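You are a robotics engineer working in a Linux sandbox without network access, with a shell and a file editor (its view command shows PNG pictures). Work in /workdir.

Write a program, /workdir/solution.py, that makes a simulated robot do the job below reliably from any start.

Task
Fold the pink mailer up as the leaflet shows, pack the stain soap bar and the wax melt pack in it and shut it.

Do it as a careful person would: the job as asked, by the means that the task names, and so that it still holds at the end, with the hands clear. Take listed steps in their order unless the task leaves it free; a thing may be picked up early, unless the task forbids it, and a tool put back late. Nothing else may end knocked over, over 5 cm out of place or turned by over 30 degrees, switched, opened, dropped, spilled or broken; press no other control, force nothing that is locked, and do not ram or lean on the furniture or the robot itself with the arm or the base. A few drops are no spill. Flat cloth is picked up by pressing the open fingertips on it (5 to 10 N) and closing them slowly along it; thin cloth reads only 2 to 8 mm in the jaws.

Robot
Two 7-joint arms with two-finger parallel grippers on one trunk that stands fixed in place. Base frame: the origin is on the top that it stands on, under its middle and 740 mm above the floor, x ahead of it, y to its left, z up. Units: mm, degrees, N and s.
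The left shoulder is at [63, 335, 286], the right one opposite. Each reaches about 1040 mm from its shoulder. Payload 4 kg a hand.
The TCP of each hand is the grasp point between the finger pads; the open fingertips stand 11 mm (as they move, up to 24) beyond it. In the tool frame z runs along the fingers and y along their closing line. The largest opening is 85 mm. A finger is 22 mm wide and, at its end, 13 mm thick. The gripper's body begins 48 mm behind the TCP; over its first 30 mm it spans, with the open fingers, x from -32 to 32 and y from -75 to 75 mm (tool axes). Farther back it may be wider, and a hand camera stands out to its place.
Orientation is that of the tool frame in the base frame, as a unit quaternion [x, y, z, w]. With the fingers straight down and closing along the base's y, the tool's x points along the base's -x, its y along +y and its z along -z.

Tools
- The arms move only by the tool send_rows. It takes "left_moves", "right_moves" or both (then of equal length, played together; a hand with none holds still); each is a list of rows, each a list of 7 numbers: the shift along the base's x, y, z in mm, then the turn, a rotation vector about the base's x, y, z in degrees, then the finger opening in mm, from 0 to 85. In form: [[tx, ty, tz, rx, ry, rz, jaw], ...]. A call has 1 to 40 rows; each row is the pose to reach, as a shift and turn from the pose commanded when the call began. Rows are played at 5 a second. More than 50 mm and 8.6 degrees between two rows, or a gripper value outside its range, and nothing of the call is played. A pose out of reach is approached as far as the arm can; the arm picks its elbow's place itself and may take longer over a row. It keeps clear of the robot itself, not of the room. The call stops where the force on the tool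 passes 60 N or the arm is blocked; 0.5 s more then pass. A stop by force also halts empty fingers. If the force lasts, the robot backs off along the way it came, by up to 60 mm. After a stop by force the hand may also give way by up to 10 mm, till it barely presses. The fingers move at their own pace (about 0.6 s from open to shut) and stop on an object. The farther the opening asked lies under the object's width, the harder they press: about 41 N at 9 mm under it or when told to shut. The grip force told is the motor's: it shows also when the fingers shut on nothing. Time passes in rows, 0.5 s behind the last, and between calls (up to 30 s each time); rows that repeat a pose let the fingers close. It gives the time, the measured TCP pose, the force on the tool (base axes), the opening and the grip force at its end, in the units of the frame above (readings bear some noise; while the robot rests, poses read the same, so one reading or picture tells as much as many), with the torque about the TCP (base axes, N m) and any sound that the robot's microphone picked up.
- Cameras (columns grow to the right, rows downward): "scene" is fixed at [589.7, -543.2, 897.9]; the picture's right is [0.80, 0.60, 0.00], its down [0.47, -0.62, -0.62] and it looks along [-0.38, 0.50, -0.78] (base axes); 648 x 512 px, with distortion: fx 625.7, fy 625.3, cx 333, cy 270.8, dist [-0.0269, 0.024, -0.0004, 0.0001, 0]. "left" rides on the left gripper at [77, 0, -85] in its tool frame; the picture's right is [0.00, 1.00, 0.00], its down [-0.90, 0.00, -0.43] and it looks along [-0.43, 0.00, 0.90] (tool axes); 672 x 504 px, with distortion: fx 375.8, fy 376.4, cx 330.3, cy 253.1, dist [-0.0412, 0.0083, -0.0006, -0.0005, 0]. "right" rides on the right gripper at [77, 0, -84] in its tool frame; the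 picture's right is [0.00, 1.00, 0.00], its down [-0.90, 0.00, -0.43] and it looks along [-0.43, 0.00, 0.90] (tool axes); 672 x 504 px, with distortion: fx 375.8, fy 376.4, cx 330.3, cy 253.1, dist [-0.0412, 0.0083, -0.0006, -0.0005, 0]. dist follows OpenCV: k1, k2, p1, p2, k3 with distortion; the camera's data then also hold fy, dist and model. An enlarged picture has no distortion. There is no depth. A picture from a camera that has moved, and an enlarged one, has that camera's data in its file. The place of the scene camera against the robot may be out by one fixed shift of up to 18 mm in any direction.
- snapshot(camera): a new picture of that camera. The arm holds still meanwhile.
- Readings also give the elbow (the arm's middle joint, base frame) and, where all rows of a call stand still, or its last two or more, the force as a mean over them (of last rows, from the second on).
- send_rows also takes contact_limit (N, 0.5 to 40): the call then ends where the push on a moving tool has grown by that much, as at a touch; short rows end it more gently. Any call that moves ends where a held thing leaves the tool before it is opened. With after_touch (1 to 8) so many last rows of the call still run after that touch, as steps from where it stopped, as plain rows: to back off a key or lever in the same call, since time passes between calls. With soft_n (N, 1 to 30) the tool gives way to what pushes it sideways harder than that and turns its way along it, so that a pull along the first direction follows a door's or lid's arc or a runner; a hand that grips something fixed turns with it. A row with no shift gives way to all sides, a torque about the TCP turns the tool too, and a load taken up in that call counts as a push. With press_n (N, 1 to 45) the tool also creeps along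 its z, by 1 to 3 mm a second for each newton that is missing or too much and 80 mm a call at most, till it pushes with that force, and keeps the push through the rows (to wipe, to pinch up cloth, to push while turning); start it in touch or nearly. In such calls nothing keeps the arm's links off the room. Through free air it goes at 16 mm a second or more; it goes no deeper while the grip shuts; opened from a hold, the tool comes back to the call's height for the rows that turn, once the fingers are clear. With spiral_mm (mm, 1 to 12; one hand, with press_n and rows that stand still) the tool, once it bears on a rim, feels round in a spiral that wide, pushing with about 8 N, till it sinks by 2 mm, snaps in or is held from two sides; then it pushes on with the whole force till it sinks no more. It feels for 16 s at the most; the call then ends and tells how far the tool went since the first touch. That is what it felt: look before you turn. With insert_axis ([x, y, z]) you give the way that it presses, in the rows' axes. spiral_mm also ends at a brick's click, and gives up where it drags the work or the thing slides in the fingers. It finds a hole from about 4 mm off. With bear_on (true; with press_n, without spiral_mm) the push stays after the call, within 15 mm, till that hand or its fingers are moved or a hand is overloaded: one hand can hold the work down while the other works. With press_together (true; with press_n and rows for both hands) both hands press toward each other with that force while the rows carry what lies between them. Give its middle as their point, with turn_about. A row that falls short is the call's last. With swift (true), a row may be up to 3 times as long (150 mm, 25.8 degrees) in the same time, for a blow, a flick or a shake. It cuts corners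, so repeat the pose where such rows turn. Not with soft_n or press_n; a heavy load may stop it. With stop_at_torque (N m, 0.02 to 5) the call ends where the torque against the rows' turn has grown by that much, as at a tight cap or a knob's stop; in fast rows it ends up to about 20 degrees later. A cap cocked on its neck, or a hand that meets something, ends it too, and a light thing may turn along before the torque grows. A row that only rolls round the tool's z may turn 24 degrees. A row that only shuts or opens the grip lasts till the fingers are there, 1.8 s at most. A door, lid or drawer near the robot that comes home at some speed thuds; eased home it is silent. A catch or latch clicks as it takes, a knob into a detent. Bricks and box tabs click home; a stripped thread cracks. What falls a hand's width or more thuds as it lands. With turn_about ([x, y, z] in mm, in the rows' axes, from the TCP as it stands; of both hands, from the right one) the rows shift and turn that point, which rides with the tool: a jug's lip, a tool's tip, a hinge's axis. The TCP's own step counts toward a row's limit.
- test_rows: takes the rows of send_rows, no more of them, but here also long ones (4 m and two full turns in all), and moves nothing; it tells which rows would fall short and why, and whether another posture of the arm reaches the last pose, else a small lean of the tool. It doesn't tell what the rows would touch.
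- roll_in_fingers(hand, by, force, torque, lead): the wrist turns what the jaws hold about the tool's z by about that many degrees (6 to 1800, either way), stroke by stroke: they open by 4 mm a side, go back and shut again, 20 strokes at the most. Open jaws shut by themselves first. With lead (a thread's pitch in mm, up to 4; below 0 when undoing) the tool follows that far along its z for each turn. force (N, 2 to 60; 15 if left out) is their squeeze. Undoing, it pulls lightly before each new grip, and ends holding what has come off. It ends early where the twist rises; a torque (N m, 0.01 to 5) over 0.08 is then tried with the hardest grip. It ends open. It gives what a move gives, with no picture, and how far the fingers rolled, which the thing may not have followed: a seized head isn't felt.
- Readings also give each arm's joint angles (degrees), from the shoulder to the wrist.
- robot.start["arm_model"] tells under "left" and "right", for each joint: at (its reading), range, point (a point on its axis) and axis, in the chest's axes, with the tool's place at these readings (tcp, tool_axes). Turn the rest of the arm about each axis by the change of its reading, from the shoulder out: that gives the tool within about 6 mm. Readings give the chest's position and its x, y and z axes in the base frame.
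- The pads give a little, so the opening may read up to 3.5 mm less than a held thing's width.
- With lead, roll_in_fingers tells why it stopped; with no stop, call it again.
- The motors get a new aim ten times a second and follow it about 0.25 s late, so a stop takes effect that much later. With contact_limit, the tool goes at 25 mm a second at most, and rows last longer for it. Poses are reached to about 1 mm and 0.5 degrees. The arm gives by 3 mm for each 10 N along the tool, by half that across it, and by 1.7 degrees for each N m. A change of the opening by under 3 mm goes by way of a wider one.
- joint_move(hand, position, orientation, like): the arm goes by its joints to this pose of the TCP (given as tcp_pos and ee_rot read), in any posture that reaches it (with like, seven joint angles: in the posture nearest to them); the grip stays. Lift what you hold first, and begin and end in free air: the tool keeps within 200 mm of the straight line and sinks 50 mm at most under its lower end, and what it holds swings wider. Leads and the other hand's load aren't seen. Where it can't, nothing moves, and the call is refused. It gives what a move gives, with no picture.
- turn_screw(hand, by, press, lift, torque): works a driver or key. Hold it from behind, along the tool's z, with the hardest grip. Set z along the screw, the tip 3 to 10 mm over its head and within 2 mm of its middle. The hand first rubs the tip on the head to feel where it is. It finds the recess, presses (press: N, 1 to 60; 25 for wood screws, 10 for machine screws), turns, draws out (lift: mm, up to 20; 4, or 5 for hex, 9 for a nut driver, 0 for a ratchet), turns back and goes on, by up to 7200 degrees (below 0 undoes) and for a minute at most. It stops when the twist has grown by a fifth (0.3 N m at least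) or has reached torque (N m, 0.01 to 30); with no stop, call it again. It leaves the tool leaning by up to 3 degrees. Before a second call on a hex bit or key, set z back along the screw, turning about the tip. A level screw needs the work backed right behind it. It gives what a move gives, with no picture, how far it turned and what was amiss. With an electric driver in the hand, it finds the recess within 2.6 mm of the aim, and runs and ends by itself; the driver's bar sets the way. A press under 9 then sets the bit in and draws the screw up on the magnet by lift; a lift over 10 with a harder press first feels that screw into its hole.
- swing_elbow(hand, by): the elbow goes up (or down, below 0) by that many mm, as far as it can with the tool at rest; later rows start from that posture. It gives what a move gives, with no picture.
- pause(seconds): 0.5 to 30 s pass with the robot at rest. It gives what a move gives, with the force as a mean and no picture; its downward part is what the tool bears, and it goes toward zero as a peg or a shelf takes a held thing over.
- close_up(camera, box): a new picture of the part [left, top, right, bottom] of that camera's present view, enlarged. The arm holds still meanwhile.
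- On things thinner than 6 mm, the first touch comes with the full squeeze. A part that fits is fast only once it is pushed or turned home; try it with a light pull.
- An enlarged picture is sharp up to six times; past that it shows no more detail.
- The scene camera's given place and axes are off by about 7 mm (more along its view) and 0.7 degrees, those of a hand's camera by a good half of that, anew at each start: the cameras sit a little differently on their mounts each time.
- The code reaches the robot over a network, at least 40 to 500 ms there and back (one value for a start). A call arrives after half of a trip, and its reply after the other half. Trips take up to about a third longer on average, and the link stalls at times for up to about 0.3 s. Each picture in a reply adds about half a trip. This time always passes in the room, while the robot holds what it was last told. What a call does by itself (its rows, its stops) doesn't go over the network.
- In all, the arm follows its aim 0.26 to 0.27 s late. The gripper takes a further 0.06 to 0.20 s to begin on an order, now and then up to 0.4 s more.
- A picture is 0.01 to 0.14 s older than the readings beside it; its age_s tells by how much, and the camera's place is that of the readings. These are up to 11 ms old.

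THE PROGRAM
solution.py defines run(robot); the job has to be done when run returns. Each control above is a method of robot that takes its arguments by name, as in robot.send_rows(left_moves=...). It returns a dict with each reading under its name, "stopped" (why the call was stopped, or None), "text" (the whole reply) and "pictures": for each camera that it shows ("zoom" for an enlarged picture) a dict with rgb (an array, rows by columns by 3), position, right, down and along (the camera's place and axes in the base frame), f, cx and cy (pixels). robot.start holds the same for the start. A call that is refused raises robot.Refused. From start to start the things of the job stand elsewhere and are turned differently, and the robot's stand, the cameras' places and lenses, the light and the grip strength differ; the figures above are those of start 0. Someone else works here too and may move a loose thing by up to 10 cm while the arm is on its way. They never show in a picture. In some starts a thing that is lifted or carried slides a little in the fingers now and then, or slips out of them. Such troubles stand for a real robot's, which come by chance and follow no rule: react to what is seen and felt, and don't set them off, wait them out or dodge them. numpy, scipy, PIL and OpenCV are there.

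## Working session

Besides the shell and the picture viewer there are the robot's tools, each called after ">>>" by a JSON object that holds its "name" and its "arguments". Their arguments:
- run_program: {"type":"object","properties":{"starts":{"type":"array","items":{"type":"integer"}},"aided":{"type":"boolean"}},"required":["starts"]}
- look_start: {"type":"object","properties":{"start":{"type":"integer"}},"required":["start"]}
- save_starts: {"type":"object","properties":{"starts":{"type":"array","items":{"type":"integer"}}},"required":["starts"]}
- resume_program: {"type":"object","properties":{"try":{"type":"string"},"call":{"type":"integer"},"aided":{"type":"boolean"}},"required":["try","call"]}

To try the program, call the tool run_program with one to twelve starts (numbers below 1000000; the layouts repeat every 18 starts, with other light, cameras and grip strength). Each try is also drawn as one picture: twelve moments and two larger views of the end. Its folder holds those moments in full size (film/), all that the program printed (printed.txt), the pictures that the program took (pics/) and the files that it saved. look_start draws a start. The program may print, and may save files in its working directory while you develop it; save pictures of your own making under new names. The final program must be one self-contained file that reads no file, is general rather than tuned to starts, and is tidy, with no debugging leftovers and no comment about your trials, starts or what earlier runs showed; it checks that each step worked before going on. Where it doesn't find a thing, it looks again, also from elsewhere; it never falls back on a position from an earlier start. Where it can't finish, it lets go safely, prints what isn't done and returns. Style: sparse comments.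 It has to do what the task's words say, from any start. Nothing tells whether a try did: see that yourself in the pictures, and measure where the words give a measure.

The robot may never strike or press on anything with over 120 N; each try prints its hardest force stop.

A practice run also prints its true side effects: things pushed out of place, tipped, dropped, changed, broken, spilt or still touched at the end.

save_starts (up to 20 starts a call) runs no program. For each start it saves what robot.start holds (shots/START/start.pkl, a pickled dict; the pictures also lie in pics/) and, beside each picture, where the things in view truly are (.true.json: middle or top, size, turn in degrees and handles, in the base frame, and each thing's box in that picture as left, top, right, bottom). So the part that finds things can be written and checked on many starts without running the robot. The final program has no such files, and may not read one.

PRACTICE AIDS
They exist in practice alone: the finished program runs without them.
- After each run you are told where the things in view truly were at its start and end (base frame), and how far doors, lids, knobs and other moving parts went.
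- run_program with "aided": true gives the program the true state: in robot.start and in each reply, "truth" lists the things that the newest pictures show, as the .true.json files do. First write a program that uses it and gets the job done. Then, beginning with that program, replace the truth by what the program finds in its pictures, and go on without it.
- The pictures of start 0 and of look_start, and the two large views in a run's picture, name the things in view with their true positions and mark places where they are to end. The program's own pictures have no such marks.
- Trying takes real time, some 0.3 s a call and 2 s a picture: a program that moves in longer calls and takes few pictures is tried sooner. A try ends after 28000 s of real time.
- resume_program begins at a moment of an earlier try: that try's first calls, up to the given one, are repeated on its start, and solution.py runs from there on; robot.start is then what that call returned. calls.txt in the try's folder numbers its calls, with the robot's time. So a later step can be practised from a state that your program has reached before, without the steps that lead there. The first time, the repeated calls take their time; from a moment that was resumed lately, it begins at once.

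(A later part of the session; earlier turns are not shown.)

View /workdir/pics/m.png

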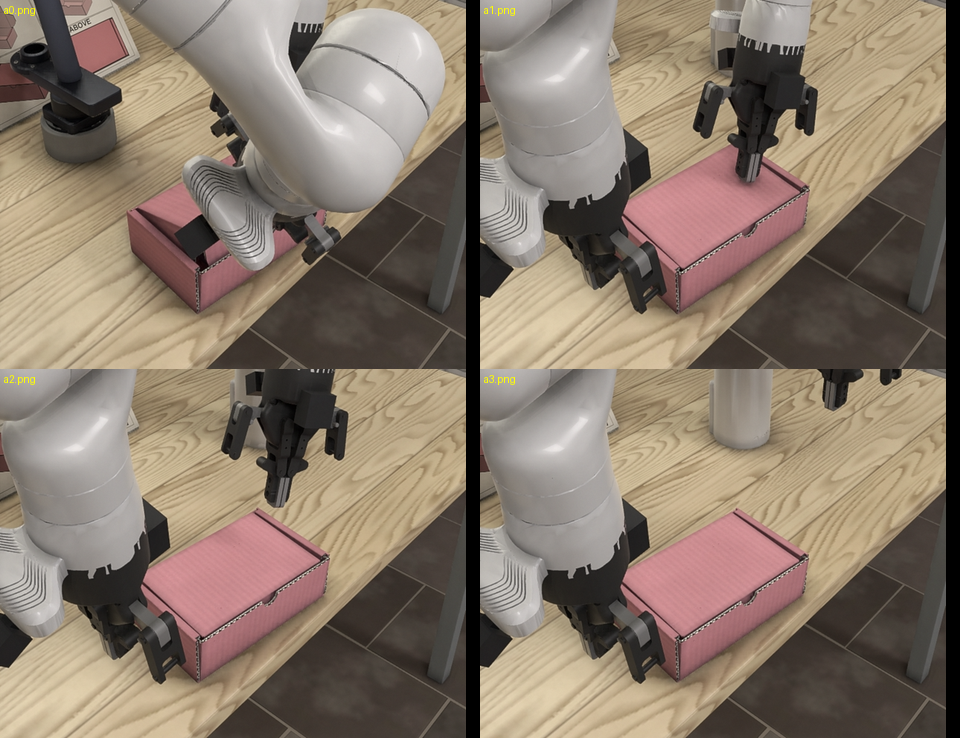

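```bash
cd /workdir && ls && cat dev/core.py
```

```text
__pycache__
dev
last.sh
mk.sh
pics
rl.sh
runs
shots
solution.py
start0
import re

import cv2
import numpy as np
from scipy.spatial.transform import Rotation

HANDS = ("left", "right")
OTHER = {"left": "right", "right": "left"}
SIGN = {"left": 1, "right": -1}
SHOULDER = {h: np.array([62.0, 332.0 * SIGN[h], 286.0]) for h in HANDS}
UPPER_ARM, FOREARM, HAND = 420.8, 314.4, 309.5
DOWN = np.diag([1.0, -1.0, -1.0])
UP = np.array([0.0, 0.0, 1.0])


class Failed(Exception):
    pass


def wrap(a):
    return (a + 180.0) % 360.0 - 180.0


def cos(a):
    return np.cos(np.radians(a))


def sin(a):
    return np.sin(np.radians(a))


def bearing(v):
    return np.degrees(np.arctan2(v[1], v[0]))


def turn(vector):
    return Rotation.from_rotvec(vector, degrees=True).as_matrix()


def turn_of(matrix):
    return Rotation.from_matrix(matrix).as_rotvec(degrees=True)


def rotz(a):
    return turn([0, 0, a])


def tip_depth(jaw):
    """How far the fingertips stand beyond the TCP at this opening."""
    return 11 + 0.942 * (np.sqrt(57.15 ** 2 - (jaw / 2 - 5) ** 2) - 43.13)


def orient(heading, lean=(0, 0)):
    """A hand pointing down, its camera toward heading, its wrist leaning by lean (degrees along x and y)."""
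    return turn([-lean[1], lean[0], 0]) @ rotz(heading) @ DOWN


def heading_and_lean(R):
    up = -R[:, 2]
    lean = up[:2] * np.degrees(np.arccos(np.clip(up[2], -1, 1))) / max(np.hypot(*up[:2]), 1e-9)
    return -bearing(orient(0, lean).T @ R[:, 0]), lean


def wrist(hand, p, R):
    return p - HAND * R[:, 2] - SHOULDER[hand]


def posture(hand, p, R):
    """The joint angles of this pose with the elbow straight up."""
    w = wrist(hand, p, R)
    d, azimuth = np.linalg.norm(w), bearing(w)

    def corner(a, b, c):
        return np.degrees(np.arccos(np.clip((a * a + b * b - c * c) / (2 * a * b), -1, 1)))

    q2 = 90 - bearing([np.hypot(*w[:2]), w[2]]) - corner(UPPER_ARM, d, FOREARM)
    q4 = 180 - corner(UPPER_ARM, FOREARM, d)
    q5, q6, q7 = Rotation.from_matrix((rotz(azimuth) @ turn([0, q2 + q4, 0])).T @ R).as_euler("ZYZ", degrees=True)
    if abs(q5) > 90:
        q5, q6, q7 = wrap(q5 + 180), -q6, q7 + 180
    s = SIGN[hand]
    return np.array([-s * azimuth, q2, 0, q4, s * q5, q6, s * wrap(q7 + 180)])


class Frame:
    """A place on the table; for the mailer u runs along its floor and v toward its lid."""

    def __init__(self, x, y, yaw):
        self.origin, self.yaw, self.axes = np.array([x, y, 0.0]), yaw, rotz(yaw)

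    def world(self, points):
        return np.asarray(points, float) @ self.axes.T + self.origin

    def local(self, points):
        return (np.asarray(points, float) - self.origin) @ self.axes

    def tip(self, point, heading, lean=(0, 0), jaw=0, shift=(0, 0)):
        """The pose that puts the fingertips' middle, or the spot shift (along u, v) from it, at this point."""
        R = self.axes @ orient(heading, lean)
        spot = self.axes @ turn([-lean[1], lean[0], 0]) @ [shift[0], shift[1], -tip_depth(jaw)]
        return self.world(point) - spot, R, jaw


TABLE = Frame(0, 0, 0)


def raised(pose, by):
    return pose[0] + by * UP, pose[1], pose[2]


class Arms:
    """Moves of the two hands through poses (position, rotation, opening)."""

    def __init__(self, robot):
        self.robot, self.state = robot, robot.start
        self.aim = {h: (*self.pose(h), float(np.clip(round(self.width(h)), 0, 85))) for h in HANDS}

    def call(self, name, **args):
        reply = getattr(self.robot, name)(**args)
        if "left_tcp_pos" in reply:
            self.state = reply
        return reply

    def pose(self, hand):
        return np.array(self.state[hand + "_tcp_pos"], float), Rotation.from_quat(self.state[hand + "_ee_rot"]).as_matrix()

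    def width(self, hand):
        return self.state[hand + "_grip_width"]

    def force(self, hand):
        return np.array(self.state.get(hand + "_mean force", self.state[hand + "_wrist_force"]), float)

    def rows(self, hand, poses, step):
        rows, (p0, R0, _) = [], self.aim[hand]
        for p1, R1, jaw in poses:
            twist = turn_of(R1 @ R0.T)
            n = int(np.ceil(max(np.linalg.norm(p1 - p0) / step, np.linalg.norm(twist) / 8.4, 1) - 1e-6))
            rows += [(p0 + (p1 - p0) * k / n, turn(twist * k / n) @ R0, jaw) for k in range(1, n + 1)]
            p0, R0 = p1, R1
        return rows

    def relative(self, hand, rows):
        p0, R0, _ = self.aim[hand]
        return [[*map(float, p - p0), *map(float, turn_of(R @ R0.T)), float(jaw)] for p, R, jaw in rows]

    def go(self, paths, step=25.0, rest=0, carrying=False, **options):
        """Plays the paths (hand: poses); gives why they were cut short, or None."""
        rows = {h: self.rows(h, poses, step) for h, poses in paths.items()}
        count = max(map(len, rows.values())) + rest
        rows = {h: r + r[-1:] * (count - len(r)) for h, r in rows.items()}
        first = restarts = 0
        while first < count:
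            part = {h: r[first:first + 40] for h, r in rows.items()}
            reply = self.call("send_rows", **{h + "_moves": self.relative(h, r) for h, r in part.items()}, **options)
            trouble = reply["stopped"] or ("out of reach" if "out of reach" in reply["text"] else None)
            for h, r in part.items():
                self.aim[h] = (*self.pose(h), r[-1][2]) if trouble or "press_n" in options else r[-1]
            row = re.search(r"stopped in row (\d+)", reply["text"])
            if trouble and row and "left the tool" in reply["text"] and not carrying and restarts < 6:
                left = {h: r[first + int(row[1]) - 1:] for h, r in rows.items()}
                rows = {h: self.rows(h, r, step + 1) for h, r in left.items()}
                first, restarts, count = 0, restarts + 1, max(map(len, rows.values()))
                rows = {h: r + r[-1:] * (count - len(r)) for h, r in rows.items()}
            elif trouble:
                return trouble
            else:
                first += 40
        return None

    def move(self, hand, *poses, **options):
        return self.go({hand: poses}, **options)

    def grip(self, hand, jaw):
        self.move(hand, (*self.aim[hand][:2], jaw), rest=1)
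        return self.width(hand)

    def route(self, hand, goal, height):
        """Up to this height, across with the wrist rolling the way its range allows, and down."""
        (p0, R0, jaw0), (p1, R1, jaw1) = self.aim[hand], goal
        (a0, lean0), (a1, lean1) = heading_and_lean(R0), heading_and_lean(R1)
        q = self.state[hand + "_joint angles"]
        expected = bearing(wrist(hand, p0, R0)) - SIGN[hand] * (q[6] + q[4] * cos(q[5]))
        a0 = expected + wrap(a0 - expected)
        outward = bearing(wrist(hand, p1, R1))
        a1 = outward + wrap(a1 - outward)
        top0, top1 = (p + max(0, height - p[2]) * UP for p in (p0, p1))
        n = int(np.ceil(max(np.linalg.norm(top1 - top0) / 45, (abs(a1 - a0) + np.linalg.norm(lean1 - lean0)) / 8.2, 1)))
        across = [(top0 + (top1 - top0) * t, orient(a0 + (a1 - a0) * t, lean0 + (lean1 - lean0) * t), jaw1)
                  for t in np.linspace(0, 1, n + 1)[1:]]
        return [(top0, R0, jaw0)] + across + [goal]

    def travel(self, goals, height):
        for _ in range(3):
            trouble = self.go({h: self.route(h, goal, height) for h, goal in goals.items()}, step=46)
            if not trouble:
                return
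        raise Failed(f"a hand could not get to its place ({trouble})")

    def bear(self, hand, pose, force=25):
        """Comes down on the card at this pose and keeps pressing."""
        self.move(hand, raised(pose, -force / 4), step=7)
        self.move(hand, self.aim[hand], rest=2, press_n=force, bear_on=True)

    def lift(self, hand, by=30):
        """Draws the hand back along its fingers and takes its aim from where it then rests."""
        p, R, jaw = self.aim[hand]
        self.move(hand, (p - by * R[:, 2], R, jaw), step=15, rest=1)
        self.aim[hand] = (*self.pose(hand), jaw)
```

```bash
cd /workdir && cat dev/ops.py dev/ops2.py dev/dbg.py && ls dev
```

```text
HAND_OF = {1: "left", -1: "right"}

def carry(g, h, F, G, dyaw):
    p, R, jaw = g.aim[h]; pl, Rl = F.local(p), F.axes.T @ R
    n = int(np.ceil(max(abs(dyaw) / 5, np.linalg.norm(G.origin - F.origin) / 15)))
    path = []
    for t in np.linspace(0, 1, n + 1)[1:]:
        K = Frame(*(F.origin + (G.origin - F.origin) * t)[:2], F.yaw + dyaw * t)
        path.append((K.world(pl), K.axes @ Rl, jaw))
    g.move(h, *path, step=40)

def lift_edge(g, h, tip, length, overlap, height):
    """tip(d, z): pose with the finger's front face d out from the crease"""
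    g.travel({h: raised(tip(length + 8, 0), 14)}, height)
    g.move(h, tip(length + 8, -2), step=6)
    g.move(h, tip(length - overlap, -2), step=6)
    arc = [(3, 1), (12, 1), (22, 1), (32, .85), (44, .7), (56, .5), (68, .2)]
    g.move(h, *[tip((length - overlap * k) * cos(a), (length - overlap * k) * sin(a)) for a, k in arc], step=14)
    g.move(h, tip(length + 6, length), tip(length + 4, 14))

def mirrored(F, s, rows):
    return [F.tip([s * r[0], r[1], r[2]], r[3] if s > 0 else 180 - r[3], (s * r[4], r[5]), r[6] if len(r) > 6 else 0) for r in rows]

FRONT=[(150,-100,60,-90,10,-24),(142,-92,14,-90,12,-26),(140,-60,14,-90,20,-24),(130,-36,14,-90,25,-17),(110,-20,14,-95,24,-10),(90,-17,13,-115,14,-4),(75,-22,13,-130,5,4)]
BACK=[(185,60,50,0,34,-24),(168,90,16,0,35,-24),(148,86,16,0,35,-24),(148,52,15,-15,30,-22),(130,33,15,-65,27,-22),(109,20,15,-90,24,-21),(89,17,14,-90,10,-21),(76,20,13,-90,2,-22)]

def hold_strip(g, F, s):
    pose, = mirrored(F, s, [(182, 0, 3, -90, 10, 0)])
    g.travel({HAND_OF[s]: raised(pose, 12)}, 100)
    g.bear(HAND_OF[s], pose, 38)

def fold_ears(g, F, s):
    h = HAND_OF[s]
    g.travel({h: mirrored(F, s, [(200, -20, 90, 0, 30, -24)])[0]}, 90)
    g.move(h, *mirrored(F, s, BACK[:3]))
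    g.move(h, *mirrored(F, s, BACK[3:]), step=12)
    g.status()
    g.move(h, *mirrored(F, s, [(66, -8, 14, -90, 2, -16)]), step=7)
    g.move(h, *mirrored(F, s, [(66, -12, 85, -90, 2, -16), FRONT[0][:2] + (85,) + FRONT[0][3:], FRONT[1]]))
    g.move(h, *mirrored(F, s, FRONT[2:]), step=12)
    g.status()
    g.move(h, *mirrored(F, s, [(68, 6, 14, -110, 4, -12)]), step=7)
    g.move(h, *mirrored(F, s, [(68, -8, 85, -90, 4, -16), (150, -30, 90, -90, 10, -10)]))

def hold_floor(g, F, s):
    pose, = mirrored(F, s, [(45, -2, 3, -90, 12, -8)])
    g.travel({HAND_OF[s]: raised(pose, 12)}, 100)
    g.bear(HAND_OF[s], pose, 35)

def clamp_walls(g, F, s):
    h = HAND_OF[s]
    P = lambda z, jaw: mirrored(F, s, [(107, 0, z, 0, 0, 0, jaw)])[0]
    g.move(h, raised(g.aim[h], 70))
    g.move(h, *mirrored(F, s, [(107, -35, 95, -90, 0, -10)]))
    g.travel({h: mirrored(F, s, [(107, -35, 85, 0, 0, 0, 85)])[0]}, 85)
    g.move(h, P(78, 85))
    g.move(h, P(64, 85), step=5)
    g.move(h, *[P(z, jaw) for z, jaw in ((63, 80), (62, 75), (60.8, 70), (59.5, 65), (58, 60), (56.5, 55), (55.2, 50), (54, 45))], rest=1)

def raise_side(g, F, s):
    h = HAND_OF[s]
    E = lambda u, z: F.tip([s * u, 0, z], 90 - 90 * s, (0, -3), 0, (-11 * s, 0))
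    Q = lambda u, z, jaw=0, lean=0: F.tip([s * u, 0, z], -90, (s * lean, 0), jaw)
    lift_edge(g, h, lambda d, z: E(168 + d, z), 60, 6, 100)
    g.move(h, E(218, 18), E(207, 30), E(196, 34), E(186, 31), E(172, 28), E(162, 26), step=10)
    g.move(h, E(215, 40), E(215, 90))
    g.travel({h: Q(182, 12, 70)}, 80)
    g.move(h, *[Q(168 + 14 * j / 70, 6 + 6 * j / 70, j) for j in (58, 46, 34, 22, 12, 6, 0)], rest=2)
    if not 1.5 < g.width(h) < 6: raise Failed("side not pinched")
    g.move(h, *[Q(98 + 70 * cos(a), 6 + 70 * sin(a)) for a in (10, 20, 30, 45, 60, 75, 90)], step=10); g.st()
    g.grip(h, 10)
    g.move(h, Q(98, 65, 10), step=5); g.grip(h, 0)
    g.move(h, *[Q(99 + 63 * cos(a), 2 + 63 * sin(a)) for a in (80, 70, 60, 45, 30, 20, 10, 4)], step=8); g.st()
    g.move(h, Q(160, 6, 0, -14), Q(158, 6, 0, -28), step=3, rest=2); g.st()
    g.move(h, Q(162, 6, 0, -14), Q(162, 7), step=5)

def roll_side(g, F, s):
    h = HAND_OF[s]
    Q = lambda u, z, jaw=0: F.tip([s * u, 0, z], -90, (0, 0), jaw)
    O = lambda u, z, jaw, lean=0: F.tip([s * u, 0, z], -90, (s * lean, -lean / 4), jaw, (s * jaw / 2, 0))
    g.move(h, *[Q(98 + 66 * cos(a), 3 + 66 * sin(a)) for a in (12, 20, 35, 50, 70, 90)], step=8); g.st()
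    g.move(h, Q(98, 70, 25), rest=1)
    g.move(h, Q(104, 100, 35), Q(110, 145, 35)); g.st()
    g.move(h, O(240, 120, 55, 20), O(235, 44, 55, 35))
    g.move(h, O(170, 42, 55, 35), O(137, 42, 55, 35), O(124, 49, 55, 35), O(111, 54, 55, 35), O(101, 55, 55, 35), step=12); g.st()
    g.move(h, *[O(100.5, *r) for r in ((55, 50, 20), (55, 48, 10), (52, 46), (42, 42), (30, 37), (20, 35), (13, 33))], step=6); g.st()
    g.move(h, Q(88, 12, 24), Q(91, 12, 12), Q(93, 12, 0), step=2, rest=3); g.st()
    g.move(h, Q(94, 13, 26), rest=1)
    g.move(h, Q(94, 85, 26)); g.st()

def seat(g, F, s):
    h = HAND_OF[s]
    P = lambda z: F.tip([s * 95, 0, z], -90, (s * 6, -25))
    g.move(h, P(82), rest=1)
    g.move(h, P(70), P(58), step=4, rest=2); g.st()

def flatten_ears(g, F, s):
    h = HAND_OF[s]
    sweep = ((128, 25), (108, 25), (85, 22), (68, 26), (56, 35), (52, 44.5))
    for side, lean in ((1, -24), (-1, 0)):
        path = [F.tip([s * u, side * v, 32], -90, (s * 8, lean)) for u, v in sweep]
        if side > 0: g.travel({h: path[0]}, 100)
        g.move(h, *path, step=10, rest=1); g.st()
        g.move(h, *path[-2::-1], step=16); g.st()

def hold(g, F, s, point, lean, height=100):
    h = HAND_OF[s]
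    pose = F.tip([s * point[0], *point[1:]], -90, (s * lean[0], lean[1]))
    g.travel({h: raised(pose, 12)}, height)
    g.move(h, pose, raised(pose, -12), step=4, rest=1)
def pack(g, F, h, name, heading, lean, u, place_lean):
    t = g.thing(name); G = Frame(*t["centre"][:2], heading)
    grasp = G.tip([0, 0, 9], 0, (lean, 0), 50)
    wide = (*grasp[:2], 78)
    side = F.tip([250 * SIGN[h], -30, 100], -90, (0, -place_lean), 50)
    g.travel({h: (*side[:2], 78)}, 110)
    g.travel({h: raised(wide, 40)}, 90)
    g.move(h, wide, step=15)
    g.grip(h, 0)
    over = F.tip([u, 4, 110], -90, (0, -place_lean), 50)
    g.move(h, raised(g.aim[h], 40), carrying=True)
    g.travel({h: (*side[:2], 0)}, 70)
    g.move(h, (*over[:2], 0))
    g.move(h, (*F.tip([u, 4, 30], -90, (0, -place_lean), 50)[:2], 0))
    g.move(h, (*F.tip([u, 4, 13], -90, (0, -place_lean), 50)[:2], 0), step=6)
    g.grip(h, 58)
    g.move(h, raised(g.aim[h], 100), side)
    g.st(); t = g.thing(name)
    if t: g.say(name, F.local(t["centre"]).round(), t["yaw"], t["tilt"])


def swung(pose, point, vector):
    R = turn(vector)
    return point + R @ (pose[0] - point), R @ pose[1], pose[2]

def placed(F, pose, jaw=None):
    return F.world(pose[0]), F.axes @ pose[1], pose[2] if jaw is None else jaw

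LID_HINGE = np.array([0, 60, 63.5])

def wing_pose(s, lid, wing, up=0):
    pose = TABLE.tip([s * 122, 60, 141 + up], 90 - 90 * s, (15 * s, 0))
    return swung(swung(pose, np.array([s * 87.5, 60, 0]), [0, 0, -s * wing]), LID_HINGE, [lid, 0, 0])

def flap_pose(s, lid, flap, up=0):
    pose = TABLE.tip([s * 45, 60, 208 + up], 90 - 90 * s, (15 * s, 0))
    return swung(swung(pose, LID_HINGE + 115 * UP, [flap, 0, 0]), LID_HINGE, [lid, 0, 0])

def fold_wing(g, F, s):
    h = HAND_OF[s]
    g.travel({h: placed(F, wing_pose(s, 4, 0, 35), 50)}, 200)
    g.move(h, placed(F, wing_pose(s, 4, 0), 50))
    g.grip(h, 0); g.st()
    g.move(h, *[placed(F, wing_pose(s, 4, a)) for a in range(8, 105, 8)], rest=1); g.st()
    g.move(h, *[placed(F, wing_pose(s, 4, a)) for a in (96, 88, 80, 72, 64)])
    g.grip(h, 24)
    g.move(h, placed(F, wing_pose(s, 4, 64, 45), 24)); g.st()

def fold_flap(g, F, s):
    h = HAND_OF[s]
    g.travel({h: placed(F, flap_pose(s, 4, 0, 45), 70)}, 250)
    g.move(h, placed(F, flap_pose(s, 4, 0), 70))
    g.grip(h, 0); g.st()
    g.move(h, *[placed(F, flap_pose(s, 4 - 29 * t, 95 * t)) for t in np.linspace(0, 1, 10)[1:]], rest=1); g.st()
    g.move(h, *[placed(F, flap_pose(s, -25 + 52 * t, 95 - 48 * t)) for t in np.linspace(0, 1, 7)[1:]], rest=1); g.st()
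    g.grip(h, 30)
    g.move(h, placed(F, flap_pose(s, 25, 47, 50), 30)); g.st()

def corner_paths(F, rows):
    return {HAND_OF[s]: mirrored(F, s, [(*r, -130, 40, -12, 50) for r in rows]) for s in (1, -1)}

def ridge_pose(s, lid, flap, reach, back=0):
    """Open fingertips on lid and flap, each this far from the crease between them."""
    half = 90 - flap / 2
    jaw, depth = 2 * (reach * sin(half) + 1.5 * cos(half)), reach * cos(half) - 1.5 * sin(half) + 1
    pose = TABLE.tip([s * (12 + back * .4), 60, 179.5 - depth + back], 90 - 90 * s, (22 * s, 0), jaw)
    return swung(swung(pose, LID_HINGE + 115 * UP, [-half, 0, 0]), LID_HINGE, [lid, 0, 0])

def corner_pose(s, lid, u, up, back=0):
    return swung(mirrored(TABLE, s, [(u, 56 + back, 63.5 + up, -125, 40, 0, 50)])[0], LID_HINGE, [lid, 0, 0])

def corners_at(F, rows):
    return {HAND_OF[s]: [placed(F, corner_pose(s, *r)) for r in rows] for s in (1, -1)}
import pickle
from PIL import Image


def project(pic, P):
    d = np.asarray(P, float) - pic["position"]
    z = d @ pic["along"]; x = d @ pic["right"] / z; y = d @ pic["down"] / z
    k = pic.get("dist")
    if k is not None:
        r2 = x * x + y * y; g = 1 + k[0] * r2 + k[1] * r2 * r2 + k[4] * r2 ** 3
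        x, y = x * g + 2 * k[2] * x * y + k[3] * (r2 + 2 * x * x), y * g + k[2] * (r2 + 2 * y * y) + 2 * k[3] * x * y
    return np.stack([pic["f"] * x + pic["cx"], pic.get("fy", pic["f"]) * y + pic["cy"]], -1)


SHORT = {"front wall": "F", "back wall": "B", "left front ear": "lfe", "right front ear": "rfe", "left back ear": "lbe", "right back ear": "rbe",
         "left outer wall": "lo", "right outer wall": "ro", "left wall top": "lt", "right wall top": "rt", "left inner wall": "li", "right inner wall": "ri",
         "left lid wing": "lw", "right lid wing": "rw", "lid": "L", "tuck flap": "T"}


class Dbg(Arms):
    def __init__(s, robot):
        s.log = open("log.txt", "w"); s.calls = 0; s.truth = robot.start.get("truth"); s.scene = robot.start["pictures"].get("scene") if "pictures" in robot.start else None
        s.last = {}; s.F = None
        super().__init__(robot)
    def say(s, *a):
        print(*a, file=s.log); s.log.flush()
    def call(s, name, **kw):
        r = super().call(name, **kw)
        if name != "test_rows": s.calls += 1
        if "truth" in r: s.truth = r["truth"]
        s.reply = r
        for l in r.get('text','').split('\n'):
            if re.search('click|sound|thud|hear|crack', l): s.say('   SOUND', s.calls, l)
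        return r
    def go(s, paths, **kw):
        t = super().go(paths, **kw); r = s.state
        F = s.frame() if s.truth else TABLE
        for h, p in paths.items():
            pos, R = s.pose(h); tip = F.local(pos + R[:, 2] * tip_depth(min(85, s.width(h))))
            s.say(f"#{s.calls} t{r['clock']:.0f} {h[0]} tip{tip.round().astype(int).tolist()} e{((pos - p[-1][0]) @ F.axes).round(1).tolist()} F{(s.force(h) @ F.axes).round(1).tolist()} w{r[h+'_grip_width']} q{[round(a) for a in r[h+'_joint angles']]}".replace(", ", ","), s.changes())
        extra = [l[:170] for l in r["text"].split("\n") if not l.startswith(("left_", "right_", "clock", "chest", "stops so far")) and "joints allow" not in l and l.strip()]
        if extra: s.say("   ", extra)
        return t
    def angles(s):
        return {SHORT.get(t["name"][12:], t["name"][12:]): t["now"] for t in s.truth or [] if "now" in t}
    def changes(s):
        a = s.angles(); c = {k: v for k, v in a.items() if abs(v - s.last.get(k, 0)) > 1.5}; s.last.update(c)
        return " ".join(f"{k}={v:.0f}" for k, v in c.items())
    def thing(s, name):
        return next((t for t in s.truth if t["name"] == name), None)
    def frame(s):
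        t = {x["name"].replace("pink mailer ", ""): x for x in s.truth}
        if "pink mailer" not in t: return s.F or TABLE
        known = {"front wall": (0, -59), "back wall": (0, 59), "left outer wall": (-98, 0), "right outer wall": (98, 0)}
        c, yaw = np.array([*t["pink mailer"]["centre"][:2], 0.0]), t["pink mailer"]["yaw"]
        ax = [bearing(t[n]["axis"]) + d for n, d in (("back wall", 0), ("front wall", 180), ("left outer wall", -90), ("right outer wall", 90)) if n in t]
        if ax: yaw = yaw + 0.5 * np.mean(wrap(np.array(ax) - yaw))
        cs = [c] + [np.array([*t[n]["pivot"][:2], 0]) - rotz(yaw) @ np.array([*k, 0]) for n, k in known.items() if n in t]
        s.F = Frame(*np.mean(cs, 0)[:2], yaw)
        return s.F
    def snap(s, cam, name=None, box=None):
        r = s.call("snapshot", camera=cam) if box is None else s.call("close_up", camera=cam, box=[int(b) for b in box])
        pic = r["pictures"][cam if box is None else "zoom"]
        if cam == "scene" and box is None: s.scene = pic
        if name:
            pickle.dump({"pic": pic, "truth": r.get("truth"), "r": {k: v for k, v in s.state.items() if k != "pictures"}}, open(name + ".pkl", "wb"))
            Image.fromarray(pic["rgb"]).save(name + ".png")
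        return pic
    def show(s, name=None, cam="scene", half=280):
        if cam == "scene" and name:
            if s.scene is None or not s.thing("pink mailer"): s.snap("scene")
            c = s.frame().origin
            q = project(s.scene, c + [0, 0, 80]); k = s.scene["f"] / np.linalg.norm(s.scene["position"] - c) * half
            s.snap("scene", name, [max(0, q[0] - k), max(0, q[1] - k * .79), min(647, q[0] + k), min(511, q[1] + k * .79)])
        elif name: s.snap(cam, name)
        return s.status(name)
    def st(s):
        if s.truth: s.snap('scene'); return s.status()
    def status(s, name=""):
        F = s.frame()
        s.say("  ==", name, f"#{s.calls}", " ".join(f"{k}={v:.0f}" for k, v in sorted(s.angles().items()) if abs(v) > 2.5), F.origin[:2].round(1).tolist(), round(F.yaw, 1), "tilt", (s.thing("pink mailer") or {}).get("tilt"))
        return F
base.py
core.py
dbg.py
e1.py
e10.py
e11.py
e12.py
e13.py
e14.py
e15.py
e16.py
e17.py
e18.py
e19.py
e2.py
e20.py
e21.py
e22.py
e23.py
e24.py
e25.py
e26.py
e27.py
e28.py
e29.py
e3.py
e30.py
e31.py
e32.py
e33.py
e34.py
e35.py
e36.py
e4.py
e5.py
e6.py
e7.py
e8.py
e9.py
lib.py
maps.py
model.py
mont.py
notch.py
ops.py
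ops2.py
ops_old.py
rect.py
sc10.py
```

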